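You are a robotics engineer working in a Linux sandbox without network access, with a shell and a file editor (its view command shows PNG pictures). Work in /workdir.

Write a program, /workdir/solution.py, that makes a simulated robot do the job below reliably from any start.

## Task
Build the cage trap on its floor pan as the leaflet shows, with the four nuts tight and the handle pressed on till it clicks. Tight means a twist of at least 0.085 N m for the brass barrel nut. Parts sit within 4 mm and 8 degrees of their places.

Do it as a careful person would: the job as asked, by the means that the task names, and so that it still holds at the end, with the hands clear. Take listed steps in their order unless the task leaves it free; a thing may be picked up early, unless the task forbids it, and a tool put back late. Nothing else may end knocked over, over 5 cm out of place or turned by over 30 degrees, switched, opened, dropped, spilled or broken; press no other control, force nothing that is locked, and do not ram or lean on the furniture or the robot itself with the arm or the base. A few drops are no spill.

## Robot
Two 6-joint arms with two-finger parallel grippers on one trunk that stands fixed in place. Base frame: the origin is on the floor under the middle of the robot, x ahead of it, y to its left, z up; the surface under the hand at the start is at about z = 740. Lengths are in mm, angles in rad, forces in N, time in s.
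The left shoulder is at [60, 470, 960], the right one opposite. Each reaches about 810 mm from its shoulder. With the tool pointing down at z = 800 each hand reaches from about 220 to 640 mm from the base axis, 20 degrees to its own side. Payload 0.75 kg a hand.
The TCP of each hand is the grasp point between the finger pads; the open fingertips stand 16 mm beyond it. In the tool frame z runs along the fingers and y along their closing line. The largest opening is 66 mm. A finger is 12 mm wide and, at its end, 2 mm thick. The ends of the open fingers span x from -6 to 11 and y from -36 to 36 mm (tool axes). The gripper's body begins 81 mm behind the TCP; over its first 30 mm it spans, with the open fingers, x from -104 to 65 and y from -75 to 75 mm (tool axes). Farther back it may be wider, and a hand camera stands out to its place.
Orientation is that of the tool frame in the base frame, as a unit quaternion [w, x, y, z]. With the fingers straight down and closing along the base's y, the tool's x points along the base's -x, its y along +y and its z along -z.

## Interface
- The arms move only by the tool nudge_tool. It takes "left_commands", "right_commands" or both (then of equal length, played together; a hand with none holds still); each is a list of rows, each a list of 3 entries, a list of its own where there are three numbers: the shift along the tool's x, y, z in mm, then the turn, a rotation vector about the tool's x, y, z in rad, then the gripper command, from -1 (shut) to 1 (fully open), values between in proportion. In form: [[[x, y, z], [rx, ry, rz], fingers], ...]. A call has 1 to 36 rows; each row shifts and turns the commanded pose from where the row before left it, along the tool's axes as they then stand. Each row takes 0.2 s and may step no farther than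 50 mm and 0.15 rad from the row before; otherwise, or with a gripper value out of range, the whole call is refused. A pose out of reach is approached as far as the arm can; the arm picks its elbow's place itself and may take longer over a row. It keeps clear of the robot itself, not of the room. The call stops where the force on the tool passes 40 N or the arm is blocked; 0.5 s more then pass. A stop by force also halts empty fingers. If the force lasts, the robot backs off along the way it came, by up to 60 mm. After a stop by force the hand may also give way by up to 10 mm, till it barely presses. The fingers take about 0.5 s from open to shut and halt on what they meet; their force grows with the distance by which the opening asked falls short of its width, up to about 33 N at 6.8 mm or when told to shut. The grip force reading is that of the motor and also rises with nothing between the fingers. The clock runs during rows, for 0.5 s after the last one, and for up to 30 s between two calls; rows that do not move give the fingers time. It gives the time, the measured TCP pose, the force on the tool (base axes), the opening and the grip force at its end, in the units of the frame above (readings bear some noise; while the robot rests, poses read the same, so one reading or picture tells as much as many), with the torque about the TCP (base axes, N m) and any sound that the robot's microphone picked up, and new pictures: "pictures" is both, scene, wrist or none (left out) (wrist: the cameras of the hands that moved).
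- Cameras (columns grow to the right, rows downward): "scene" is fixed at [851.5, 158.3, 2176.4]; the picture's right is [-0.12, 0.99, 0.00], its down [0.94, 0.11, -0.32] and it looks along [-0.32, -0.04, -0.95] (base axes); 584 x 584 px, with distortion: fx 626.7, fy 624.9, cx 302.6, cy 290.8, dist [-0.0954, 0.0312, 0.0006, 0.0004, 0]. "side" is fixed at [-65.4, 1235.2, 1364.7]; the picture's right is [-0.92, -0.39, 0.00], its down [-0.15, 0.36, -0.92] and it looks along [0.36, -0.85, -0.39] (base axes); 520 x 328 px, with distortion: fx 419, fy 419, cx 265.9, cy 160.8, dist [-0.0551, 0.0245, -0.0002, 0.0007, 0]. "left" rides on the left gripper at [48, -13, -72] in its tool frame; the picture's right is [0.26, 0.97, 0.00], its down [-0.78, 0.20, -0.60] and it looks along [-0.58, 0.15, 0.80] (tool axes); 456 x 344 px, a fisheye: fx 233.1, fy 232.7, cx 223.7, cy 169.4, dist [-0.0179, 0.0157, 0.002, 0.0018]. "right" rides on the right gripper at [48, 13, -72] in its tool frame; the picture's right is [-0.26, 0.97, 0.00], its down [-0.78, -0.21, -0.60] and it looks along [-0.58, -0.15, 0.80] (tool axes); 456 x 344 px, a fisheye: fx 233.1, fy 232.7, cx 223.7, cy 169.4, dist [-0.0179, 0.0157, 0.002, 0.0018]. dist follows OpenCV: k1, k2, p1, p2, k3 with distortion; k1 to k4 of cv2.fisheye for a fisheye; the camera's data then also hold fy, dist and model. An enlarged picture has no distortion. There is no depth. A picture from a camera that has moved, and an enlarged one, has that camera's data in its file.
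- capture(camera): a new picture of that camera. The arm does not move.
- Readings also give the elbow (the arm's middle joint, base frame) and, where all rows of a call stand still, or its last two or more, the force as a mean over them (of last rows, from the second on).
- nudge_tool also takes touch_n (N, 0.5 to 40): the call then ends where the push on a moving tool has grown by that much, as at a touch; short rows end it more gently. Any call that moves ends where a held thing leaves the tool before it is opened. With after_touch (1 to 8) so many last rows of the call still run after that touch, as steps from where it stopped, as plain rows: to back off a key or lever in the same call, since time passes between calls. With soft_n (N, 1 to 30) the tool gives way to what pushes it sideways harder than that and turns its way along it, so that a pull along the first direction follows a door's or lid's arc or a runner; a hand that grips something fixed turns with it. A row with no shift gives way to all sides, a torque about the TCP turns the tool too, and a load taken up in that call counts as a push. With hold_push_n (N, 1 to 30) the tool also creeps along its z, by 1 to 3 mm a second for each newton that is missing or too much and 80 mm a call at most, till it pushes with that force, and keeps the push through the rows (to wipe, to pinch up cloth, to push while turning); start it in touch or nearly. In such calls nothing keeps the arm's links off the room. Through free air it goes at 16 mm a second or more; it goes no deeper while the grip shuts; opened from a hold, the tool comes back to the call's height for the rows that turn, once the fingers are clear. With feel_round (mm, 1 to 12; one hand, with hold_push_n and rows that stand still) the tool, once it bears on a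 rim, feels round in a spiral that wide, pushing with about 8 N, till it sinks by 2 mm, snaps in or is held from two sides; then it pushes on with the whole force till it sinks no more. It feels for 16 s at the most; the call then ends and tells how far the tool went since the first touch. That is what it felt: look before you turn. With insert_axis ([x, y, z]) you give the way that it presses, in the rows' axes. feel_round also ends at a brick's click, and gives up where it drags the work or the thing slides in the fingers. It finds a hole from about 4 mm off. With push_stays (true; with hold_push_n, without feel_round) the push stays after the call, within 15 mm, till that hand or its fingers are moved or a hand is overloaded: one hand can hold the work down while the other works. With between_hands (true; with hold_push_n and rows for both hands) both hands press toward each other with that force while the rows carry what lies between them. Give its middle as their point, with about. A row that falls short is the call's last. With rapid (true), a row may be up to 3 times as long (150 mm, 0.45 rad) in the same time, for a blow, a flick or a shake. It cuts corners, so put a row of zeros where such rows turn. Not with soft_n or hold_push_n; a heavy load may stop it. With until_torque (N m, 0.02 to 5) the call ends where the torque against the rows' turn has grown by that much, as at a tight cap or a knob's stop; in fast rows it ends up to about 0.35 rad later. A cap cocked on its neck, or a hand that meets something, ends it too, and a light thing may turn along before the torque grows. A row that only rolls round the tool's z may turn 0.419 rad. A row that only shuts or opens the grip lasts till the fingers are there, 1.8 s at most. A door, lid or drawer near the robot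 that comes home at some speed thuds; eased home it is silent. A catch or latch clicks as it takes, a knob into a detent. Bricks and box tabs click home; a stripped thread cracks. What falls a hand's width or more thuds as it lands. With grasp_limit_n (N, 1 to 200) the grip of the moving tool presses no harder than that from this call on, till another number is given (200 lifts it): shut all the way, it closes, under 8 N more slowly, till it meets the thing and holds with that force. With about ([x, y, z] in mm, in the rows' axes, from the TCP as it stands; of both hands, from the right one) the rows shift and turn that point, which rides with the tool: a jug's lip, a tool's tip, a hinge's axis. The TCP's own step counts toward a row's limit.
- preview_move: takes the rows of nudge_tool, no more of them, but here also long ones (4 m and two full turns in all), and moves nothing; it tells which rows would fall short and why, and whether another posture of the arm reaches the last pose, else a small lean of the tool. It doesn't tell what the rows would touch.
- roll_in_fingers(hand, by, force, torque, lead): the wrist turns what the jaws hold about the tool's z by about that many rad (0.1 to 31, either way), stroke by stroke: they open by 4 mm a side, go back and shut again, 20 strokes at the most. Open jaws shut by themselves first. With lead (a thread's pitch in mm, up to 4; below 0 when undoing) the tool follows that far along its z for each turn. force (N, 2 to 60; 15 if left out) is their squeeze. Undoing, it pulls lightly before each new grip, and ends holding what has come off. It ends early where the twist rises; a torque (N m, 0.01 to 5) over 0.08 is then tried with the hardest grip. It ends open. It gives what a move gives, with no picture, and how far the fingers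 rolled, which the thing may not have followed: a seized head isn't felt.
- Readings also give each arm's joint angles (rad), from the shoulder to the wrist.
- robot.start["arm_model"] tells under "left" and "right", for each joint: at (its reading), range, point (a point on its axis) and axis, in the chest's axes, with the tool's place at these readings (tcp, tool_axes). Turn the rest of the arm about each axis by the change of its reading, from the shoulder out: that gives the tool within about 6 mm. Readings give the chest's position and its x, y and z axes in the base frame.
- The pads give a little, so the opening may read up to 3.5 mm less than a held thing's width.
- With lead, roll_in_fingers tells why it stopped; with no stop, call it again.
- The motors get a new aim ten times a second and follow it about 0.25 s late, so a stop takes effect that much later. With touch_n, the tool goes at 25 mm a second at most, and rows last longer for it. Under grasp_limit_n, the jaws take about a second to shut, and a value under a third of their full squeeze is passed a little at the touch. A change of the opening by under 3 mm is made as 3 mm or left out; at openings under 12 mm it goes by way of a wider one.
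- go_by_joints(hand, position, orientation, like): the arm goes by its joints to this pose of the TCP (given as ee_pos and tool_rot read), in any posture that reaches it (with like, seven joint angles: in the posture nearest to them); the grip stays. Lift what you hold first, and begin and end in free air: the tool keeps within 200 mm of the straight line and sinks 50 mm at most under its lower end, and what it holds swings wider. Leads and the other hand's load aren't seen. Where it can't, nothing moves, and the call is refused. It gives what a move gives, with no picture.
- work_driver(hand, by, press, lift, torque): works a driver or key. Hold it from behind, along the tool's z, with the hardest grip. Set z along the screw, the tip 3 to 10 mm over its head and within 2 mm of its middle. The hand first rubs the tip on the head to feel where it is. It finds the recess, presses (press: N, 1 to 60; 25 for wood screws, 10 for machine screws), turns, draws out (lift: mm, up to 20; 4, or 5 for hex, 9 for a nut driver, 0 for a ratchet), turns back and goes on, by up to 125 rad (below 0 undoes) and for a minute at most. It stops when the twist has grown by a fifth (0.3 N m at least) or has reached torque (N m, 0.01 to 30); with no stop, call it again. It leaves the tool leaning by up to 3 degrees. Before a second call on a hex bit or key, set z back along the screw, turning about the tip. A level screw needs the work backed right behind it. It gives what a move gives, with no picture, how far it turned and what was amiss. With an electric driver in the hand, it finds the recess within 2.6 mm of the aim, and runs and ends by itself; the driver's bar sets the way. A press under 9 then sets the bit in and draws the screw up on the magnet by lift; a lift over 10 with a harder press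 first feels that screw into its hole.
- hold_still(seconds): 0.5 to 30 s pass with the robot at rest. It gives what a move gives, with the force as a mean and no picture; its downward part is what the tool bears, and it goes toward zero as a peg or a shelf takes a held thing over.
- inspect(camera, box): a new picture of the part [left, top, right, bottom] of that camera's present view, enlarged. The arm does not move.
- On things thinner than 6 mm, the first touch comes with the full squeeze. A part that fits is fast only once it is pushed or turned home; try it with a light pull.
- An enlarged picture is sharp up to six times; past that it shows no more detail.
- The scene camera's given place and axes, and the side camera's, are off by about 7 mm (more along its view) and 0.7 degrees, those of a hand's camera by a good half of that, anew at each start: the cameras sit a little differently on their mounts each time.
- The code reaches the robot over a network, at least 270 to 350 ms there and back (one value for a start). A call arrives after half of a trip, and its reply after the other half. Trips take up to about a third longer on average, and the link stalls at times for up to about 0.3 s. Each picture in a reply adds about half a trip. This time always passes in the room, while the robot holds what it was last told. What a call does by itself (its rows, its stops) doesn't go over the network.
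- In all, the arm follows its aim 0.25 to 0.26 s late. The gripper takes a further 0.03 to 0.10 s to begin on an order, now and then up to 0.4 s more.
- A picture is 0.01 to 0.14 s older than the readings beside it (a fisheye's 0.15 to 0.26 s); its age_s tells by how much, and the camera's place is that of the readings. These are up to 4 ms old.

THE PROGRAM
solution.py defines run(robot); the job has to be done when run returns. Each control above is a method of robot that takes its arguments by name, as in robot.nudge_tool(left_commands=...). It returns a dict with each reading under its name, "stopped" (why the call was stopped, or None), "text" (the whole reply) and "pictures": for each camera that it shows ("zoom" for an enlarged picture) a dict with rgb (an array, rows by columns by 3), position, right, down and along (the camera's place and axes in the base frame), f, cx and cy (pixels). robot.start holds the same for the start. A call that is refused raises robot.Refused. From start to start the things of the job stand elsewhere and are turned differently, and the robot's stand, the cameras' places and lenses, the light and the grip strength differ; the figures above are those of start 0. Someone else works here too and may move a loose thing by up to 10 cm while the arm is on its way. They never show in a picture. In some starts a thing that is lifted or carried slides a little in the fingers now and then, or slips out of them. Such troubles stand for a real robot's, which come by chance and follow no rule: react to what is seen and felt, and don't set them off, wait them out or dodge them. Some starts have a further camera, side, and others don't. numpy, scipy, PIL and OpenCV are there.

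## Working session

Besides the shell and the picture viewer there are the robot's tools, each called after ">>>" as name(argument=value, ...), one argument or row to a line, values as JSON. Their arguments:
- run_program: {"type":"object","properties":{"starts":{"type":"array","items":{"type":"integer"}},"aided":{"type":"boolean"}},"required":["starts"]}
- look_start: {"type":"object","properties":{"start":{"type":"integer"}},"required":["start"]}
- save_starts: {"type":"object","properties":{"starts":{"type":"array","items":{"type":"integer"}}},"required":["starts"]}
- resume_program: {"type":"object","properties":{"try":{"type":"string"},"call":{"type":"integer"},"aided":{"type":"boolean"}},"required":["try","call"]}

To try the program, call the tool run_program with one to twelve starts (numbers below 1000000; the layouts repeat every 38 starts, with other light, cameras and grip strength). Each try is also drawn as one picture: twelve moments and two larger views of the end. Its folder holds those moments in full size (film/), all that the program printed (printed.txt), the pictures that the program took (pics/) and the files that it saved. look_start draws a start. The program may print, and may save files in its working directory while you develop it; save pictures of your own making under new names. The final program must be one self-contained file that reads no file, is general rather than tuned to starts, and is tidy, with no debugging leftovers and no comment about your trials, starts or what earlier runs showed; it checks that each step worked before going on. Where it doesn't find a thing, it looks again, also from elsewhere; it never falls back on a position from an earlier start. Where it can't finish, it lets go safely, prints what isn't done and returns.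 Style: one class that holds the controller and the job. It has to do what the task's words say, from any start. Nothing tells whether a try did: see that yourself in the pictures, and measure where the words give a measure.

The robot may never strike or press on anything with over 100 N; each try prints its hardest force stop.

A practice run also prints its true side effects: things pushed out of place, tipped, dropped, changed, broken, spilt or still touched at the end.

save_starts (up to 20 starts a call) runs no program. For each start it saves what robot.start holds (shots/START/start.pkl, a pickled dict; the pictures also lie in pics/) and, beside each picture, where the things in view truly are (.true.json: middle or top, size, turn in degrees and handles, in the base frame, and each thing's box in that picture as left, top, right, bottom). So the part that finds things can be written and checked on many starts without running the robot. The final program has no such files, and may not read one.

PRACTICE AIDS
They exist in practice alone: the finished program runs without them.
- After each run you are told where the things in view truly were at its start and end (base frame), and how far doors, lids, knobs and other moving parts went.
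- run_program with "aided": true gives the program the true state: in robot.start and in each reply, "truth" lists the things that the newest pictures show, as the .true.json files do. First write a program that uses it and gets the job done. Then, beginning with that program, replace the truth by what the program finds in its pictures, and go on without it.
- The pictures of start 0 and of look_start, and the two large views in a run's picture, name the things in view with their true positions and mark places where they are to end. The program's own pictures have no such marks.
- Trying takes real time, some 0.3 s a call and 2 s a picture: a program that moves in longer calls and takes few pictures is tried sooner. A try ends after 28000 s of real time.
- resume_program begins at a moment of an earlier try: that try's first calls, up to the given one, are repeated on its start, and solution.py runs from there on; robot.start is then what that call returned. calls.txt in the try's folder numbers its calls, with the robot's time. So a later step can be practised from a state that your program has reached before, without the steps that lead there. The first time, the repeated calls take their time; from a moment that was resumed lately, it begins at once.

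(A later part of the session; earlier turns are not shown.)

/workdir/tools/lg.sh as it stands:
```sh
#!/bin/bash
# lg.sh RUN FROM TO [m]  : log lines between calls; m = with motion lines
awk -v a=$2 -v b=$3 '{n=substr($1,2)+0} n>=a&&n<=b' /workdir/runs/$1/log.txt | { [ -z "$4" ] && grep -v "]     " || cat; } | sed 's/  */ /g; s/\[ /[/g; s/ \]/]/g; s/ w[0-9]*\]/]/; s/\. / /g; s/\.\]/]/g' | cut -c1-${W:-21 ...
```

```bash
cd /workdir; W=190 tools/lg.sh 019_start0 95 165 | grep -v "register\|  part\| part " ; echo; W=190 tools/lg.sh 019_start7 84 125 m | grep -v "register\|\] part "
```

```text
[96 t159] shut left (34, 12) 32.5 9.5 F [0.9 -0.9 -0.6] [-0.11 -0.05 0]
[100 t164] observe gauge bait cup True match 0.72 0.72 0.71 0.72 458 step [-0.7 -0.1 -0.8 5.5 3.2 -0] at [-0.4 82.4 36.2] true [-1 83 36]
[107 t172] observe put bait cup True match 0.81 0.81 0.81 0.82 409 step [0.2 -0.4 0.4 4.4 13.3 0] at [0.2 81.6 16.4] true [0 82 16]
[107 t172] saved cup
[107 t172] ===== bait guard [0 52 3]
[107 t172] PLAN bait guard left pinch [23.65 0 46] z [-0.26 0 -0.97] -> [0 52 3] [0.26 -0 -0.97] q [-0.81 0.64 1.47 0.21 0.87 2.15] drop 0 cost 1.04 room 0 cpu 0.03
[109 t178] observe locate bait guard True match 0.70 0.70 0.71 0.71 195 step [0.2 -0.4 0 0.4 0.3 1] at [-104.8 314.6 31] true [-105 315 31]
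[112 t183] shut left (3, 200) 1.9 32.6 F [-2.1 -0.1 2.4] [-0.03 -0.15 0.02]
[116 t192] observe gauge bait guard True match 0.69 0.65 0.69 0.60 473 step [-0.3 -0.1 -0.1 -1.9 0.5 10.3] at [-0.6 52.4 62.8] true [0 53 62]
[120 t197] observe gauge bait guard True match 0.69 0.70 0.66 0.66 360 step [0.1 -0.3 -0.1 -2 0.4 -3.2] at [-0.8 52.3 38.1] true [0 53 38]
[125 t203] observe put bait guard True match 0.76 0.62 0.71 0.62 409 step [-0 -0.8 0.7 0.6 1.2 2.1] at [-0 51.2 34.7] true [0 52 34]
[125 t203] saved guard
[125 t203] ===== corner post [52 110 3]
[125 t203] PLAN handle left pinch [-2.21 -27.63 22.5] z [0.62 0.03 -0.78] -> air [-121.67 -81.77 221.63] [-0.08 -0.9 -0.43] q [-0.77 0.29 1.71 -1.41 0.78 -0.11] drop 0 cost 16.37 room -1.82 
[127 t220] observe locate handle True match 0.18 0.62 0.63 0.55 44 step [16.9 -4.9 1.5 -49.5 -75.8 119.2] at [18.8 52.8 8.2] true None
[127 t220] RECOVER RuntimeError: the handle has shifted
[127 t220] PLAN handle left pinch [-0.84 27.74 22.5] z [0.25 0.02 -0.97] -> air [-27.39 -30.35 235.36] [0.88 -0.08 -0.47] q [-1.08 0.45 1.4 1.13 0.94 0.72] drop 0 cost 13.46 room -1.09 cpu 1
[129 t240] observe locate handle True match 0.52 0.70 0.67 0.75 92 step [-16.8 -1.4 1.7 -106.5 -185.8 -79] at [2 51.4 9.9] true None
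[129 t240] RECOVER RuntimeError: the handle has shifted
[129 t240] PLAN handle left pinch [-0.01 28.42 22.5] z [0.16 -0.13 -0.98] -> air [-97.57 -185.62 249.89] [0.08 -1 0] q [-0.84 0.65 1.37 -2.14 0.76 0.66] drop 0 cost 15.14 room -1.82 cpu 7.93
[131 t252] observe locate handle True match 0.55 0.65 0.59 0.66 49 step [1.4 -2.8 -5.7 114.8 15.3 -23.2] at [3.4 48.6 4.2] true None
[139 t262] shut left (15, 200) 10.4 32.8 F [2.4 1.5 0] [-0.18 0.19 -0.07]
[141 t266] SOUND stopped in row 5 (left hand): the arm was blocked; the commanded pose is now the measured one None
[142 t266] RECOVER RuntimeError: the left arm was stopped: stopped in row 5 (left hand): the arm was blocked; the commanded pose is now the measured one
[142 t266] PLAN handle left pinch [1.86 32.64 22.5] z [0.01 0.12 -0.99] -> air [-125.26 -109.66 217.3] [-0.06 -1 0] q [-0.73 0.57 1.64 -2.07 1.04 0.75] drop 0 cost 11.75 room -1 cpu 1.76
[143 t270] SOUND stopped in row 6 (left hand): the arm was blocked; the commanded pose is now the measured one None
[144 t271] RECOVER RuntimeError: the left arm was stopped: stopped in row 6 (left hand): the arm was blocked; the commanded pose is now the measured one

[84 t147] l traverse<travel<put 12 at [-7.4 34.5 40.3] miss [-0.6 1 -1.3 4.3 3.6 3.9] F [-3.5 4.5 0] [-0.1 -0.05 -0.02] o 2.0 part [-0.5 -6.4 27.5]
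[85 t150] r traverse<watch<put 11 at [58.6 -198.3 185.4] miss [-1.1 -1 -1.9 0.9 3.6 -0.8] F [-4.7 -1.1 -0.1] [-0.01 -0.06 -0.05] o 66.1
[87 t150] observe gauge treadle True match 0.77 0.78 0.78 0.77 505 step [-0.1 -0.3 0.1 -3.9 -1 0.2] at [-0.1 -6.8 39.5] true [0 -7 39]
[88 t153] l glide<offer<put 3 at [-6.9 34.3 28] miss [-0.6 1.1 -1.5 4.7 5.3 -2.9] F [-2 1.3 -0.1] [0 0.11 -0.01] o 2.0 part [-0.8 -6.3 15.3]
[89 t154] l settle<offer<put 1 at [-6.3 33.2 27.8] miss [0 0.1 -1.7 3.3 -1.7 -2.4] F [3.3 -3 -2.2] [0.03 0.01 -0.02] o 2.0 part [-0.1 -7.4 15.2]
[90 t156] l glide<lower<put 2 at [-6.2 32.9 21.9] miss [0.1 -0.3 0.2 -2.5 0.3 2.7] F [-1.7 1.3 0.8] [0.1 0.02 -0.01] o 2.0 part [0.3 -7.8 9.5]
[91 t157] l glide<lower<put 2 at [-6.6 33.5 15.5] miss [-0.3 0.3 -0.5 0.8 2.5 2.4] F [-3.5 5.7 2] [-0.13 -0.09 -0.01] o 2.0 part [-0.2 -7.1 2.9]
[93 t160] l glide<back_off<put 5 at [-5.9 32.6 67.2] miss [-0.3 0.3 -2.1 0.8 2.2 -0.3] F [2.1 -1 -2.1] [-0.08 -0.05 0.01] o 13.0
[95 t160] observe put treadle True match 0.78 0.77 0.78 0.56 524 step [0.2 -0.6 0.4 -1.3 -2.8 1.1] at [0.2 -8.1 15.4] true [0 -8 15]
[95 t160] saved treadle
[95 t160] ===== bait cup [0 82 3]
[95 t160] PLAN bait cup left pinch [0 0 23] z [0.12 -0.8 -0.59] -> [0 82 3] [0.56 0.56 -0.61] q [-1.03 1.13 0.85 0.83 1.49 -2.03] drop 0 cost 3.8 room 0 cpu 1.54
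[96 t169] l traverse<travel<take 18 at [-94.2 -125.9 36.5] miss [-22.3 -6.2 -16.2 20.6 18.1 -38.9] F [-3.1 -0.1 0.5] [-0.02 -0.17 0.06] o 52.9
[97 t169] observe locate bait cup True match 0.76 0.75 0.75 0.76 269 step [-0.1 -1.1 -0.1 0.6 3.4 -0.1] at [-66.1 -161.1 13.3] true [-66 -160 13]
[98 t171] l glide<take 4 at [-81.8 -142.8 33.5] miss [-12.7 -1.9 -4.5 11 19 -18.2] F [-16 22 9.2] [-0.43 -0.62 0.96] o 51.5
[99 t173] l glide<take 4 at [-79.6 -166.9 19.6] miss [-13.4 -6 -3.8 6.9 7.7 -21.5] F [-7.2 7.3 3.2] [-0.15 -0.32 0.38] o 52.7
[99 t173] RECOVER RuntimeError: the left hand is held up
[100 t175] l glide<back_off<recover<recover 5 at [-83.4 -127.3 49.1] miss [0.9 -0.3 -0.2 0.4 -0.6 2.5] F [3.5 -4.1 -2.4] [0.03 -0.05 0.04] o 53.6
[100 t175] PLAN bait cup left pinch [0 0 23] z [0.11 -0.8 -0.59] -> [0 82 3] [0.56 0.56 -0.61] q [-1.03 1.13 0.85 0.83 1.49 -2.03] drop 0 cost 4.21 room 0 cpu 1.93
[101 t178] l traverse<travel<take 1 at [-70.2 -120.8 52.4] miss [1.7 0.1 -0.3 1.4 -2.4 1.9] F [2.8 -3.5 -3.7] [-0.01 0.01 -0.06] o 53.6
[102 t178] observe locate bait cup True match 0.09 0.10 0.11 0.81 225 step [21 -28.6 0 2.4 2.2 -0] at [-45.1 -189.8 13.4] true [-45 -188 13]
[102 t178] RECOVER RuntimeError: the bait cup has shifted
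[103 t181] l glide<back_off<recover<recover 5 at [-73.9 -80.4 80.9] miss [1.5 0.6 -0.9 -1.6 1.5 1.7] F [1.9 -3 -2.9] [0.01 -0.06 0.04] o 53.6
[103 t181] PLAN bait cup right pinch [0 0 19] z [-0.47 0.35 -0.81] -> [0 82 3] [0.3 0.53 -0.79] q [0.91 1.03 0.92 0.19 0.52 -0.22] drop 0 cost 1.41 room 0 cpu 0.24
[104 t184] r traverse<travel<take 5 at [-19.8 -208.1 59.1] miss [1.8 -0.9 -0.6 -1.6 -3.4 -0.3] F [-0.3 0.1 1.2] [0.01 -0.1 -0.07] o 54.0
[105 t184] observe locate bait cup True match 0.67 0.67 0.69 0.69 269 step [0.5 1 0.1 9.1 7.5 -0] at [-44.6 -188.8 13.5] true [-45 -188 13]
[106 t186] r glide<take 3 at [-30.6 -198.2 42.5] miss [2 -0.6 3 2.9 -1.9 -5.2] F [2.5 0.1 2.4] [-0.09 0.02 0.1] o 53.8
[107 t188] r glide<take 5 at [-29.7 -195.2 27.5] miss [14.9 -6.5 8 19.3 -26.7 -33.1] F [12.8 0.2 9.6] [-0.3 0.52 0.46] o 52.9
[107 t188] RECOVER RuntimeError: the right hand is held up
[108 t190] r glide<back_off<recover<recover 5 at [-8.1 -215.1 68.4] miss [-0.6 -0.4 0.6 2.1 0.8 -0.9] F [0.6 0.2 -2] [0.02 -0.08 -0.05] o 54.0
[108 t190] PLAN bait cup right pinch [0 0 19] z [-0.48 0.36 -0.8] -> [0 82 3] [0.3 0.53 -0.79] q [0.91 1.03 0.92 0.19 0.52 -0.22] drop 0 cost 1.8 room 0 cpu 0.26
[109 t192] r traverse<travel<take 2 at [-22.4 -207 59.5] miss [-1.7 -0.3 -0.1 3.9 -1.3 4] F [1 -0.3 1.6] [0.03 -0.02 0] o 54.0
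[110 t192] observe locate bait cup True match 0.69 0.69 0.69 0.69 271 step [0 0 -0.2 3.1 2.1 -0] at [-44.5 -188.8 13.3] true [-45 -188 13]
[111 t194] r glide<take 3 at [-29.6 -199.1 41] miss [3 -1.3 1.7 -3.4 -0.8 -1.7] F [1.3 0.5 1.7] [-0.05 0.07 0.09] o 53.8
[112 t196] r glide<take 5 at [-29.6 -195.5 26.8] miss [15 -6.7 7.5 16.4 -26.8 -37.6] F [13.5 0.5 8.4] [-0.29 0.5 0.39] o 52.7
[112 t196] RECOVER RuntimeError: the right hand is held up
[113 t198] r glide<back_off<recover<recover 5 at [-7.6 -215.3 67.1] miss [-0.3 -0.3 0.1 3 2.3 -0.6] F [-0.7 0.2 -1.5] [0 -0.08 -0.05] o 54.0
[113 t198] PLAN bait cup right pinch [0 0 19] z [-0.56 0.42 -0.71] -> [0 82 3] [0.18 0.68 -0.71] q [0.84 1.03 1 0.77 0.48 -0.99] drop 0 cost 2.31 room 0 cpu 0.35
[114 t200] r traverse<travel<take 2 at [-16.9 -210.4 54] miss [-0.3 -0.5 -1 -2.7 3.7 3.8] F [-4.7 -1.9 1] [-0.06 -0.06 -0.02] o 54.0
[115 t200] observe locate bait cup True match 0.79 0.80 0.80 0.80 280 step [-0.9 1.3 -0 6.9 3.5 -0] at [-45.5 -187.5 13.3] true [-45 -188 13]
[116 t202] r glide<take 3 at [-29 -202.8 34.2] miss [2.4 -4.7 -2.8 -1.7 4.2 -18.7] F [6.5 0.8 2.8] [-0.12 0.14 0.15] o 53.6
[117 t204] r glide<take 4 at [-27.7 -200.6 26.4] miss [17.7 -13.1 7.1 12 -13.5 -48.5] F [12.9 -1.2 8.7] [-0.21 0.31 0.39] o 53.3
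[117 t204] RECOVER RuntimeError: the right hand is held up
[118 t206] r glide<back_off<recover<recover 5 at [-2.3 -223.6 61.6] miss [-1.1 0.2 -0.4 2.9 -0.2 -3.1] F [-1.9 -0.9 0] [-0.01 0 0] o 54.0
[118 t206] PLAN bait cup right pinch [0 0 19] z [-0.48 0.37 -0.79] -> [0 82 3] [0.3 0.53 -0.79] q [0.91 1.02 0.96 0.2 0.49 2.91] drop 0 cost 2.49 room 0 cpu 0.3
[119 t211] r traverse<travel<take 17 at [-21.8 -206.1 60.2] miss [-0.5 -0.2 1.2 0.8 2.1 3] F [0.4 0.4 0.8] [-0.04 0.1 0.04] o 54.0
[120 t211] observe locate bait cup True match 0.82 0.82 0.81 0.81 330 step [0.3 -0.5 -0.2 1.8 7.2 -0] at [-45.2 -188 13] true [-45 -188 13]
[121 t213] r glide<take 3 at [-31 -198.8 41.5] miss [1.9 -1.6 2.7 2.1 -7.7 -2.3] F [1.5 0.7 1.9] [-0.05 0.16 0.07] o 53.8
[122 t215] r glide<take 5 at [-30.7 -195.2 25.8] miss [14.4 -7.2 6.7 16.3 -21.3 -33.4] F [11.3 -0.2 7] [-0.2 0.39 0.32] o 52.9
[122 t215] RECOVER RuntimeError: the right hand is held up
[123 t217] r glide<back_off<recover<recover 5 at [-8.2 -216.8 65.4] miss [-0.4 -1.7 -0.1 1.6 2.4 0.5] F [0.1 0.1 -2.1] [0.06 -0.06 -0.02] o 54.0
[123 t217] PLAN bait cup right pinch [0 0 19] z [-0.5 0.06 -0.86] -> [0 82 3] [0.25 0.43 -0.87] q [0.92 1.13 0.67 0.12 0.8 -0.15] drop 0 cost 2.1 room 0 cpu 0.25
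[124 t222] r traverse<travel<take 18 at [-21.4 -192.1 61.2] miss [-1.3 -0.9 -1 -1.4 0.2 1] F [-4.5 -3 0.6] [0.04 -0.04 -0.04] o 54.0
[125 t222] observe locate bait cup True match 0.85 0.85 0.85 0.85 229 step [-0.4 0.1 -0.1 1.9 -2.5 -0] at [-45.6 -187.9 13] true [-45 -188 13]
```

```bash
cd /workdir && cat src/a_head.py src/b_kit.py
```

```text
"""Builds the cage trap on its floor pan with two arms.

Lengths are in mm, angles in rad. Poses are 4 x 4 matrices in the kit frame: its origin is on the
board under the middle of the pan, z points up and -y toward the trap's door.

The cameras and arms are first calibrated against the jig (board, racks and pan). Each part is then
found by fitting its edge model to pictures, gripped, measured again in the fingers, lowered into
its place and checked there.
"""
import contextlib
import functools
import itertools
from types import SimpleNamespace as Record

import cv2
import numpy as np
from numpy.linalg import inv, norm
from scipy.spatial.transform import Rotation

X, Y, Z = range(3)
SIDES = (-1, 1)
CORNERS = tuple(itertools.product(SIDES, SIDES))


# ---------------------------------------------------------------- poses

def shift(offset):
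    """The translation by each offset."""
    pose = np.tile(np.eye(4), np.shape(offset)[:-1] + (1, 1))
    pose[..., :3, 3] = offset
    return pose


def rise(height):
    """The translation along z by each height."""
    return shift(np.multiply.outer(height, [0, 0, 1]))


def turn(axis, angle):
    """The rotation about a coordinate axis by each angle."""
    pose = np.tile(np.eye(4), np.shape(angle) + (1, 1))
    a, b = (axis + 1) % 3, (axis + 2) % 3
    pose[..., a, a] = pose[..., b, b] = np.cos(angle)
    pose[..., b, a], pose[..., a, b] = np.sin(angle), -np.sin(angle)
    return pose


def motion(step, pivot=np.zeros(3)):
    """The rigid motion for each step: a shift and a rotation vector about the pivot."""
    pose = shift(step[..., :3] + pivot)
    pose[..., :3, :3] = Rotation.from_rotvec(step[..., 3:].reshape(-1, 3)).as_matrix().reshape(pose[..., :3, :3].shape)
    return pose @ shift(-pivot)


def between(start, end):
    """The shift and rotation vector that lead from one pose to another."""
    spin = Rotation.from_matrix(end[..., :3, :3] @ np.swapaxes(start[..., :3, :3], -1, -2))
    return np.concatenate([end[..., :3, 3] - start[..., :3, 3], spin.as_rotvec()], -1)


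def is_near(pose, other, mm, rad):
    return bool((norm(between(pose, other).reshape(2, 3), axis=1) < [mm, rad]).all())


def apply(pose, points):
    """Points of a frame in the coordinates of its parent."""
    origin = pose[..., :3, 3] if np.ndim(points) == 1 else pose[..., None, :3, 3]
    return points @ np.swapaxes(pose[..., :3, :3], -1, -2) + origin


def unit(vectors):
    return vectors / (norm(vectors, axis=-1, keepdims=True) + 1e-12)


def grid(*axes):
    return np.array(list(itertools.product(*axes)), float)


def ranked(costs):
    """The indices of the finite costs, from the lowest up."""
    order = np.argsort(costs, axis=None)[:np.isfinite(costs).sum()]
    return list(zip(*np.unravel_index(order, costs.shape)))


def spread(mm, rad, frame=np.eye(4)):
    """The covariance of a step with these standard deviations along and about a frame's axes."""
    root = np.kron(np.eye(2), frame[:3, :3]) * np.r_[np.ones(3) * mm, np.ones(3) * rad]
    return root @ root.T


# ---------------------------------------------------------------- solids

def solid(x, y, z, axis=None, edges="all"):
    """A box, or the cylinder along an axis that fills it. An extent is (low, high) or a half width.

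    edges tells what pictures show of it: "all", "sides" (a cylinder without its rims) or "none".
    """
    low, high = np.array([sorted(span) if np.ndim(span) else (-span, span) for span in (x, y, z)], float).T
    order = [X, Y, Z] if axis is None else [(axis + 1) % 3, (axis + 2) % 3, axis]
    pose = shift((low + high) / 2)
    pose[:3, :3] = np.eye(3)[:, order]
    return Record(pose=pose, half=((high - low) / 2)[order], round=axis is not None, edges=edges)


def varied(record, **changes):
    return Record(**{**vars(record), **changes})


def placed(pose, records):
    return [varied(each, pose=pose @ each.pose) for each in records]


def grown(solids, margin):
    return [varied(each, half=each.half + margin) for each in solids]


def at(x, y, *solids):
    return placed(shift([x, y, 0]), solids)


def packed(solids):
    """The poses, half sizes and roundness of solids as arrays."""
    return tuple(np.array([getattr(each, key) for each in solids]) for key in ("pose", "half", "round"))


def distance(solids, points, limit=30.0):
    """The signed distance from each point to the nearest solid, up to a limit."""
    result = np.full(len(points), limit)
    poses, halves, rounds = packed(solids)
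    centres, reaches = poses[:, :3, 3], np.einsum("nij,nj->ni", abs(poses[:, :3, :3]), halves) + limit
    points = np.ascontiguousarray(points.T)
    for k in np.flatnonzero(((centres + reaches > points.min(1)) & (centres - reaches < points.max(1))).all(1)):
        near = np.flatnonzero((abs(points[1:] - centres[k, 1:, None]) < reaches[k, 1:, None]).all(0))
        local = abs(poses[k, :3, :3].T @ (points[:, near] - centres[k, :, None]))
        if rounds[k]:
            gaps = np.array([np.hypot(local[X], local[Y]), local[Z]]) - halves[k, 1:, None]
        else:
            gaps = local - halves[k, :, None]
        result[near] = np.minimum(result[near], norm(np.maximum(gaps, 0), axis=0) + np.minimum(gaps.max(0), 0))
    return result


def hidden(solids, points, eye):
    """Whether a solid lies between each point and the eye."""
    poses, halves, rounds = packed(solids)
    centres = poses[:, :3, 3] - eye
    ray, k = np.nonzero((centres ** 2).sum(1) - (unit(points - eye) @ centres.T) ** 2 < (halves ** 2).sum(1))
    start = np.einsum("ni,nij->nj", -centres, poses[:, :3, :3])[k]
    way = np.einsum("ni,nij->nj", points[ray] - eye, poses[k, :3, :3]) + 1e-9
    half, is_round = halves[k] - 0.15, rounds[k, None] & [True, True, False]
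    square = (way[:, :2] ** 2).sum(1, keepdims=True)
    closest = -(start * way)[:, :2].sum(1, keepdims=True) / square
    chord = (half[:, :1] ** 2 - ((start + closest * way)[:, :2] ** 2).sum(1, keepdims=True)) / square
    middle = np.where(is_round, closest, -start / way)
    reach = np.where(is_round, np.sign(chord) * np.sqrt(abs(chord)), half / abs(way))
    crossed = np.maximum((middle - reach).max(1), 0) < np.minimum((middle + reach).min(1), 1)
    return np.bincount(ray[crossed], minlength=len(points)) > 0


def circle(radius, z):
    """Points about 0.7 mm apart on a level circle, and its tangents there."""
    angle = np.linspace(0, 2 * np.pi, int(9 * radius), endpoint=False)
    cos, sin = np.cos(angle), np.sin(angle)
    return np.c_[radius * cos, radius * sin, 0 * angle + z], np.c_[-sin, cos, 0 * angle]


def edge_samples(solids, holes):
    """Rows of point, tangent and radius; a radius marks an axis whose contour depends on the view."""
    rows = []
    for x, y, z, radius in holes:
        points, tangents = circle(radius, z)
        rows.append(np.c_[points + [x, y, 0], tangents, np.zeros(len(points))])
    for each in solids:
        creases = []
        if each.round and each.edges != "none":
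            axis = apply(each.pose, grid([0], [0], np.arange(0.5 - each.half[Z], each.half[Z])))
            rows += [np.c_[axis, np.tile([*each.pose[:3, Z], side * each.half[X]], (len(axis), 1))] for side in SIDES]
        if each.round and each.edges == "all":
            creases = [(*circle(each.half[X], side * each.half[Z]), np.eye(3)[Z]) for side in SIDES]
        elif each.edges == "all":
            for axis in (X, Y, Z):
                points = grid(*[np.arange(0.5 - h, h) if k == axis else (-h, h) for k, h in enumerate(each.half)])
                creases.append((points, np.tile(np.eye(3)[axis], (len(points), 1)), np.eye(3)[axis - 1]))
        for points, tangents, across in creases:
            # An edge shows where one or three of the four quarters around it are filled.
            quarters = [points + 0.2 * (a * across + b * np.cross(tangents, across)) for a, b in CORNERS]
            real = sum(distance(solids, apply(each.pose, quarter), 1.0) < 0 for quarter in quarters) % 2 == 1
            rows.append(np.c_[apply(each.pose, points), tangents @ each.pose[:3, :3].T, np.zeros(len(points))][real])
    return np.concatenate(rows)


def skin(solids, spacing):
    """Points that cover the surfaces of solids."""
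    patches = []
    for each in solids:
        points = grid(*[np.linspace(-1, 1, 2 + each.round + int(2 * h / spacing)) for h in each.half])
        points = points[abs(points).max(1) == 1]
        if each.round:
            points[:, :2] = unit(points[:, :2]) * abs(points[:, :2]).max(1, keepdims=True)
        patches.append(apply(each.pose, points * each.half))
    return np.concatenate(patches)


def shape(solids, holes=(), painted=None, **facts):
    """A body's model; so many of its solids are painted in its colour.

    The facts of a part are its name, colour and mass (kg), its grasps, the orientations in which it rests,
    its likes (the poses in which it is the same), the squeeze that it bears (N), whether it is round,
    whether it goes into grooves, and by how much it may lean and be short of its seat when it is let go.
    """
    points, paint = skin(solids, 6), skin(solids[:painted], 4)
    low, high = points.min(0), points.max(0)
    return varied(Record(solids=solids, edges=edge_samples(solids, holes), skin=points,
                         paint=0.8 * paint[::1 + len(paint) // 80] + 0.2 * paint.mean(0),
                         corners=grid(*zip(low, high)), middle=(low + high) / 2,
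                         squeeze=200, round=False, slotted=False, lean=0.0, drops=(0,)), **facts)
# ---------------------------------------------------------------- the kit

TABLE = -18.0
BOARD = ((-199.7, 119.7), (-439.7, 439.7))
BOARD_COLOUR = np.array([118.0, 94.0, 75.0])
RODS = ((52, 110), (52, -110), (-52, 110), (-52, -110))
ROD_TOP = 122.0
NUT_SEAT, THREAD = 111.0, 4.8  # the height of a tight nut, and how far above that the thread takes it
PITCH, TIGHT, SNAP = 0.8, 0.13, 3.0
PINCH = np.array([3.0, 0.0, 11.0])  # the middle of the pads' contact, in the tool frame
IN_PADS = np.array([1, 0, 1, 0, 1, 0])  # the components of a step that slide a part between the pads
UPRIGHT = np.eye(4)[None]
SEATED = (3.3, 0.12)  # how far off and askew a part may sit
TRAP = solid(66, 123, (0, 111))

# The ranges of red over green, green over blue and green, in a picture balanced on the board.
YELLOW = ((0.95, 1.5), (1.6, 99), (45, 999))
RED = ((1.52, 99), (0.3, 99), (8, 999))
BLUE = ((0, 0.95), (0, 0.8), (20, 999))
GREEN = ((0, 0.9), (0.9, 1.7), (20, 999))
GREY = ((0.85, 1.1), (0.85, 1.1), (80, 999))
BLACK = ((0.75, 1.13), (0.8, 1.2), (2, 125))


def ground(points):
    """The height of the board or the table under each point."""
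    low, high = np.transpose(BOARD)
    return np.where(((points[..., :2] > low) & (points[..., :2] < high)).all(-1), 0, TABLE)


def is_upright(pose):
    return abs(pose[Z, Z]) > 0.998


def spun(poses, count, span=2 * np.pi):
    """Each pose in so many headings, evenly spread over a span."""
    return (turn(Z, np.arange(count) * span / count)[:, None] @ poses).reshape(-1, 4, 4)


def rack(x, y, half_length, yaw):
    """A wooden rack with a slot for one panel."""
    rails = [solid(half_length + 9, (2.2 * side, 9 * side), (0, 16)) for side in SIDES]
    ends = [solid(((half_length + 1) * side, (half_length + 9) * side), 2.2, (0, 16)) for side in SIDES]
    return placed(shift([x, y, 0]) @ turn(Z, yaw), rails + ends)


def jig():
    """Everything that stays put: the board, the racks and the pan between its cleats."""
    solids = [solid(*BOARD, (TABLE, 0)), solid(65.7, 124.7, (0, 3)),
              solid(42, (47, 57), (3, 17)), *at(0, 82, solid(22, 22, (3, 8.5), Z)),
              *rack(20, 300, 102, np.pi / 2), *rack(85, 300, 102, np.pi / 2),
              *rack(-105, 385, 44, 0), *rack(-105, 315, 38, 0), *rack(-105, 245, 44, 0)]
    for side in SIDES:
        solids += at(73 * side, 0, solid(5.8, 39.8, (0, 7.9))) + at(0, 132 * side, solid(24.8, 5.8, (0, 7.9)))
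        solids += at(52 * side, 0, solid(1.4, 102, (3, 7))) + at(0, 110 * side, solid(44, 1.4, (3, 7)))
        solids += at(24 * side, 20, solid(2, 2, (3, 13.5), Z))
        solids += at(45, -300 + 66 * side, solid(60, 5, (0, 12), edges="none"))
    for x, y in RODS:
        solids += at(x, y, solid(2.5, 2.5, (3, ROD_TOP - 1), Z, "sides"))
    return shape(solids + at(-145, 122.5, solid(36, 36, (0, 8), edges="none")), [(0, 82, 8.5, 18)])


def grasps(width, points, headings, lean, cost=0.0, frame=np.eye(4), depth=0.0, least=0):
    """The ways to pinch at each point: closing across a heading, and leaning along it by up to so many degrees."""
    tilts = [tilt for tilt in np.arange(-180, 180, 7.5) if least <= abs(tilt) <= lean]
    return [Record(width=width, cost=cost, room=0, approach=None, pose=shift(point) @ frame @ turn(Z, np.radians(heading))
                   @ turn(Y, np.radians(180 - tilt)) @ rise(depth) @ shift(-PINCH))
            for point in points for heading in headings for tilt in tilts]


def approach(hold):
    """A grasp as the hand comes to it: maybe askew till the pads square the part, and with less than the usual room."""
    return hold.approach or hold


def mesh_panel(name, half_length, height, colour, drops):
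    frame = [solid(half_length, 1.5, (z, z + 3), X, "sides") for z in (0, height - 3)]
    frame += [solid((half_length * side, (half_length - 3) * side), 1.5, (0, height), Z, "sides") for side in SIDES]
    along = (half_length - 14) * np.sin(np.linspace(-1.4, 1.4, 7 if half_length > 60 else 3))
    return shape(frame + [solid(half_length - 4, 0.6, (4, height - 4), edges="none")], name=name, colour=colour,
                 mass=4e-6 * half_length * height, likes=spun(UPRIGHT, 2), slotted=True, drops=drops,
                 grasps=grasps(3, grid(along, [0], [height - 16]), (0, 180), 90)
                 + grasps(3, grid(along, [0], [height - 8]), (0, 180), 90, 0.8),
                 rests=spun(turn(X, [0, np.pi / 2]), 24, np.pi))


def post():
    lips = [solid((7, 13), (2.1 * side, 7 * side), (0, 105)) for side in SIDES]
    holds = [hold for z, least in ((90, 0), (50, 37)) for hold in
             grasps(20, [(0, -3, z)], (0, 180), 120, least=least) + grasps(20, [(3, 0, z)], (90, -90), 120, least=least)
             + grasps(24, [(1.5, -1.5, z)], (45, -135), 90, 1.5, depth=4, least=least)]
    return shape([solid(7, 7, (0, 105))] + lips + placed(turn(Z, -np.pi / 2), lips), [(0, 0, 0, 3.2), (0, 0, 105, 3.2)],
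                 name="corner post", colour=GREY, mass=0.05, likes=UPRIGHT, drops=(0, 10), grasps=holds,
                 rests=spun(np.r_[UPRIGHT, turn(Y, np.pi / 2) @ spun(UPRIGHT, 4)], 36))


def roof():
    solids = [solid(46, (104, 120), (0, 3)), solid(46, (-106, -94), (0, 3)), solid(12, (-94, 104), (0, 3)),
              solid(7.8, (0, 40), (3, 20)), *at(0, 20, solid(4, 4, (20, 31.5), Z)),
              *at(0, -52, solid(2, 2, (3, 21.5), Z))]
    for side in SIDES:
        solids += [solid((46 * side, 63 * side), 120, (0, 3)), solid((2.5 * side, 6.3 * side), (-93, -87), (3, 11)),
                   solid((13 * side, 45 * side), (-93, 103), (0.5, 1.5), edges="none")]
    return shape(solids, [(x, y, z, 3.5) for x, y in RODS for z in (0, 3)],
                 name="roof", colour=GREY, mass=0.1, likes=UPRIGHT, rests=spun(UPRIGHT, 120),
                 grasps=grasps(16, grid([0], (7, 33), [13]), (90, -90), 53) + grasps(40, [(0, 20, 13)], (0, 180), 75))


def treadle():
    return shape([solid(34, 42.5, (0, 2)), solid(16, (39.5, 42.5), (2, 24))],
                 [(24 * side, 27.5, 2, 3.1) for side in SIDES], name="treadle", colour=YELLOW, mass=0.02,
                 likes=UPRIGHT, lean=0.07, drops=(0, 3, 6), rests=spun(UPRIGHT, 48),
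                 grasps=grasps(3, grid((-7, 0), [41], [12.5]), (0, 180), 53)
                 + grasps(3, grid((-10, 0, 10), [41], [18]), (0, 180), 68, 0.5)
                 + grasps(32, grid([0], [41], (12.5, 18)), (90, -90), 68, 1.0))


def shutter():
    return shape([solid(44, 1.5, (0, 100)), solid(20, 1.5, (100, 135))], name="shutter", colour=RED, mass=0.03,
                 likes=spun(UPRIGHT, 2), slotted=True, drops=(0, 8), rests=spun(turn(X, [0, np.pi / 2]), 48),
                 grasps=grasps(3, [(0, 0, 126), (-11, 0, 122), (11, 0, 122), (-28, 0, 80), (28, 0, 80)], (0, 180), 90))


def cup():
    return shape([solid(17, 17, (0, 26), Z)], [(0, 0, 26, 15.5)], name="bait cup", colour=RED, mass=0.01, squeeze=12,
                 likes=spun(UPRIGHT, 24), round=True, lean=0.12, drops=(0, 3),
                 grasps=grasps(34, [(0, 0, 19)], range(0, 360, 30), 60)
                 + grasps(34, [(0, 0, 23)], range(0, 360, 15), 83, 0.5, least=30),
                 rests=np.r_[UPRIGHT, spun(turn(Y, [0.35, 0.7, 1.1, np.pi / 2]), 16)])


def nut():
    return shape([solid(7, 7, (0.8, 15.2), Z), solid(6.4, 6.4, (0, 16), Z)], [(0, 0, 0, 3.05), (0, 0, 16, 3.05)],
                 name="nut", colour=YELLOW, mass=0.015, round=True,
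                 likes=spun(np.array([np.eye(4), rise(16) @ turn(Y, np.pi)]), 24),
                 grasps=grasps(14, [(0, 0, 10)], range(0, 360, 30), 53) + grasps(14, [(0, 0, 8)], (0, 180), 180, 0.3, depth=-2.5),
                 rests=np.r_[UPRIGHT, spun(turn(Y, [np.pi / 2]), 12, np.pi)])


def lever():
    return shape([solid(6.9, 6.9, (0, 15.7), Z), solid(1.2, (-50, -7), (1.6, 4), Y, "sides"),
                  solid(1.2, (-53.2, -50.8), (4, 15), Z)], [(0, 0, 0, 2.6), (0, 0, 15.7, 2.6)],
                 name="lever", colour=BLUE, mass=0.01, likes=UPRIGHT, painted=1,
                 grasps=grasps(14, [(0, 0, 10)], (60, 90, 120, 240, 270, 300), 75)
                 + grasps(14, [(0, 0, 11)], (0, 30, 150, 180, 210, 330), 135, 0.3, depth=-2.5),
                 rests=spun(np.r_[turn(Y, [0, np.pi / 2, -np.pi / 2]), turn(X, [-0.45])], 36))


def handle():
    """A bar with rounded edges on a round socket."""
    core, radius, bar = np.array([(-4.7, 4.7), (-35.6, 35.6), (18.6, 25.8)]), 4, []
    for axis in (X, Y, Z):
        bar.append(solid(*(core + np.outer(np.eye(3)[axis], SIDES) * (radius + 0.1)), edges="none"))
        spans = [[ends] if k == axis else np.add.outer(ends, [-radius, radius]) for k, ends in enumerate(core)]
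        bar += [solid(*extents, axis, "sides") for extents in itertools.product(*spans)]
    return shape(bar + [solid(8.7, 8.7, (0, 14.6), Z)], name="handle", colour=BLACK, mass=0.02, likes=spun(UPRIGHT, 2),
                 grasps=grasps(18, [(0, 0, 22)], (90, -90), 90) + grasps(18, grid([0], (-28, 28), [22]), (90, -90), 90, 2)
                 + grasps(17, [(0, 0, 6)], (0, 180), 180, 1, least=90)
                 + grasps(15, grid([0], (-28, 28), [22.5]), (90, -90), 180, frame=turn(Y, np.pi / 2)), drops=(SNAP,),
                 rests=np.r_[spun(UPRIGHT, 18, np.pi), spun(turn(X, [-0.3, 0, 0.3]) @ turn(Y, np.pi / 2), 36)])


def site(x, y, z, entry=0.0, quarters=0):
    """A part's place, turned by so many quarters; going down, the part enters it this far above."""
    return Record(pose=shift([x, y, z]) @ turn(Z, quarters * np.pi / 2), entry=entry, aloft=False, drop=0, cost=0)


def leaflet():
    """The steps in their order: a part's shape, the places that the jig has for it, and its seats in the trap."""
    return [
        (treadle(), [site(-145, 122.5, 8, 8)], [site(0, -7.5, 3, 11)]),
        (cup(), [None], [site(0, 82, 3, 5.5)]),
        (mesh_panel("bait guard", 38, 62, GREY, (0,)), [site(-105, 315, 0, 16)], [site(0, 52, 3, 14)]),
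        (post(), [site(-85, -200 - 62 * k, 0) for k in range(4)],
         [site(x, y, 3, ROD_TOP - 3, quarters) for (x, y), quarters in zip(RODS, (-1, 2, 0, 1))]),
        (mesh_panel("long panel", 102, 100, GREEN, (0, 8, 16, 25, 35)), [site(x, 300, 0, 16, 1) for x in (20, 85)],
         [site(x, 0, 7, 101, 1) for x in (52, -52)]),
        (mesh_panel("end panel", 44, 100, GREEN, (0, 8, 16)), [site(-105, 385, 0, 16)], [site(0, 110, 7, 101)]),
        (roof(), [site(45, -300, 12)], [site(0, 0, 108, ROD_TOP - 108)]),
        (nut(), [None] * 4, [site(x, y, NUT_SEAT + THREAD, ROD_TOP - NUT_SEAT - THREAD) for x, y in RODS]),
        (handle(), [None], [site(0, 20, 128, 12)]),
        (lever(), [None], [site(0, -52, 111, 18.5)]),
        (shutter(), [site(-105, 245, 0, 16)], [site(0, -110, 7, 120)]),
    ]


# ---------------------------------------------------------------- the robot

LINKS = ((Z, (0, 0, 0)), (Y, (0, 0, 0)), (Y, (59.55, 0, 300)), (Z, (0, 0, 300)), (Y, (0, 0, 0)), (Z, (0, 0, 199.7)))
JOINT_LOW = np.array([-2.2, -1.6, 0.40, -2.6, 0.25, -2.98])
JOINT_HIGH = np.array([2.2, 1.21, 2.75, 2.6, 2.13, 2.98])
MASSES = ((1, 0.9, (42, 0, 210)), (2, 0.35, (0, 0, 120)), (3, 0.45, (0, 0, -45)), (5, 0.9, (-8, 0, -115)))  # link, kg
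SAG = np.array([0, 2.3, 1.9, 10, 7, 10]) * 1e-3  # rad that a joint yields for each N m
STICTION = np.array([2.5, 5.5, 5.2, 1.8, 2.4, 2]) * 1e-3  # rad by which a moving joint trails its command
STICTION_GAIN = np.array([0, 1.1, 0, 0, 0, 0]) * 1e-3  # and what each N m adds to that
LEAST_STEP = np.array([3, 3, 5, 7, 7, 20]) * 1e-4  # rad; a joint that is to move less is not pushed fully
# An arm misses its aim by the tool's wander, and by each joint's unforeseen sag and friction.
MISS_SIZE = np.r_[[1.1] * 3, np.array([4, 4, 4, 0.6, 1, 1, 1.5, 2, 1, 0.8, 2.5, 1.5, 1, 1, 1]) * 1e-3]
MISS_MEMORY = np.repeat([0.82, 0.97, 0.99], 6)  # the share of each that lasts from row to row
WIDE = 66.0
BACK, HOVER = 50.0, 15.0  # how far a hand stands off before a grip, and a part above its entry
LEAN = 0.22  # the most that a hand may lean away from a grasp so as to reach it
PLAYS = {20: 0.0, 12: 0.4, 7: 2.0}  # how much wider than a part the jaws may come to it, and how awkward that is
SURE_MATCH, FOUND_MATCH = 0.33, 0.42  # the share of its edges that shows a part where it is expected, and anywhere
JITTER = spread(0.12, 0.0006)  # what the readings leave open of a camera's pose
SHOVE = spread([7, 7, 0], [0, 0, 0.2])  # what a knock does to a resting part


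def chain(joints):
    """The frame after each joint, from the shoulder; the last one is the tool's."""
    frames = [np.eye(4)]
    for k, (axis, offset) in enumerate(LINKS):
        frames.append(frames[-1] @ shift(offset) @ turn(axis, joints[..., k]))
    return np.stack(frames[1:], -3)


def hinges(frames):
    """A point on each joint's axis, and that axis."""
    return frames[..., :3, 3], np.stack([frames[..., k, :3, axis] for k, (axis, _) in enumerate(LINKS)], -2)


def jacobian(frames):
    """The tool's step for a radian of each joint, one in each row."""
    pivots, axes = hinges(frames)
    return np.concatenate([np.cross(axes, pivots[..., -1:, :] - pivots), axes], -1)


def unchain(tools):
    """The joint angles for tool poses in the shoulder's frame; out of reach the arm is stretched."""
    (ahead, _, up), forearm, hand = LINKS[2][1], LINKS[3][1][Z], LINKS[5][1][Z]
    upper, bend = np.hypot(ahead, up), np.arctan2(ahead, up)
    x, y, z = np.moveaxis(apply(tools, np.array([0, 0, -hand])), -1, 0)
    elbow = np.arccos(np.clip((x * x + y * y + z * z - upper ** 2 - forearm ** 2) / (2 * upper * forearm), -1, 1))
    waist = np.arctan2(y, x)
    lean = np.arctan2(np.hypot(x, y), z) - np.arctan2(forearm * np.sin(elbow), upper + forearm * np.cos(elbow))
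    wrist = turn(Y, -lean - elbow) @ turn(Z, -waist) @ tools
    return np.stack([waist, lean - bend, elbow + bend, np.arctan2(wrist[..., 1, 2], wrist[..., 0, 2]),
                     np.arccos(np.clip(wrist[..., 2, 2], -1, 1)), np.arctan2(wrist[..., 2, 1], -wrist[..., 2, 0])], -1)


def shortfall(tools):
    """By how much the wrist is out of reach for tool poses in the shoulder's frame."""
    wrists = apply(tools, -np.array(LINKS[5][1]))
    far = norm(wrists, axis=-1)
    return far - 605.8 * np.cos(np.maximum(np.arccos(wrists[..., Z] / far) - 1.37, 0.14))


def leaned(tools, most):
    """Tool poses in the shoulder's frame, turned about the pinch by up to this angle till they are in reach."""
    lack = shortfall(tools)
    if not most or lack.max() < 0:
        return tools
    pinch = apply(tools, PINCH)
    step = np.concatenate([0 * pinch, most * unit(np.cross(tools[..., :3, Z], pinch))], -1)
    gain = np.maximum(lack - shortfall(motion(step, pinch) @ tools), 1e-6)
    return motion(step * np.clip(lack / gain, 0, 1)[..., None], pinch) @ tools


def gravity_torque(joints, load):
    """The torque (N m) that the arm's weight and a load (kg) put on each joint."""
    frames = chain(joints)
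    pivots, axes = hinges(frames)
    torque = np.zeros(joints.shape)
    for link, mass, centre in MASSES + ((5, load, PINCH),):
        levers = apply(frames[..., link, :, :], np.array(centre))[..., None, :] - pivots
        torque[..., :link + 1] += (np.cross(levers, [0, 0, -9.81e-3 * mass]) * axes).sum(-1)[..., :link + 1]
    return torque


def finger_section(z):
    """A finger's span in x, and in y from its tip's inner face, at this z of the tool."""
    stations = ((-80, -24, 22, 8, 30), (-55, -28, 28, 8, 30), (-35, -21, 20, 5.5, 26), (16, -2.5, 8.5, 0, 2))
    heights, *spans = np.transpose(stations)
    return np.reshape([np.interp(z, heights, span) for span in spans], (2, 2))


def finger_solids(opening):
    """Boxes that enclose both fingers."""
    solids = []
    for back, front in itertools.pairwise((-80, -55, -38, -22, -10, 0, 9, 16.5)):
        both = np.c_[finger_section(back), finger_section(front)]
        x, y = np.c_[both.min(1), both.max(1)]
        solids += [solid(x, side * (y + opening / 2), (back, front)) for side in SIDES]
    return solids


def finger_skin():
    """Points on the shut finger at +y, closer together toward its tip."""
    slices = [(z, solid(*finger_section(z), (z, z))) for z in (16, 12, 7, 1, -6, -14, -23, -33, -44, -56, -70)]
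    return np.concatenate([np.unique(skin([section], 4 + (16 - z) / 7), axis=0) for z, section in slices])


PALM = [solid((-23, 21), 76, (-110, -79)), solid((-39, 28), 30, (-138, -88)), solid((-70, -39), 16, (-140, -112)),
        solid((-114, -65), 27, (-147, -99))]
LENS = {side: [solid((20, 64), (4 * side, -28 * side), (-94, -66))] for side in SIDES}
LIMBS = ((1, solid((-30, 85), 45, (0, 330))), (2, solid(25, 40, (0, 180))), (3, solid(24, 48, (-120, 22))),
         (4, solid((-25, 42), 36, (0, 62))))
STAND = [solid((-400, 175), 610, (760, 836)), solid((-260, -140), 60, (836, 1800), Z)]  # in the robot's base frame
STAND += [solid((-30, 150), (380 * side, 560 * side), (836, 985), Z) for side in SIDES]
ROOM = [solid((-245, 700), 900, (TABLE - 40, TABLE)), solid((160, 500), 380, (TABLE, 60)),
        solid((180, 500), 380, (60, 150)), solid((205, 500), 380, (150, 320)), solid((20, 320), (-760, -470), (TABLE, 35))]
```

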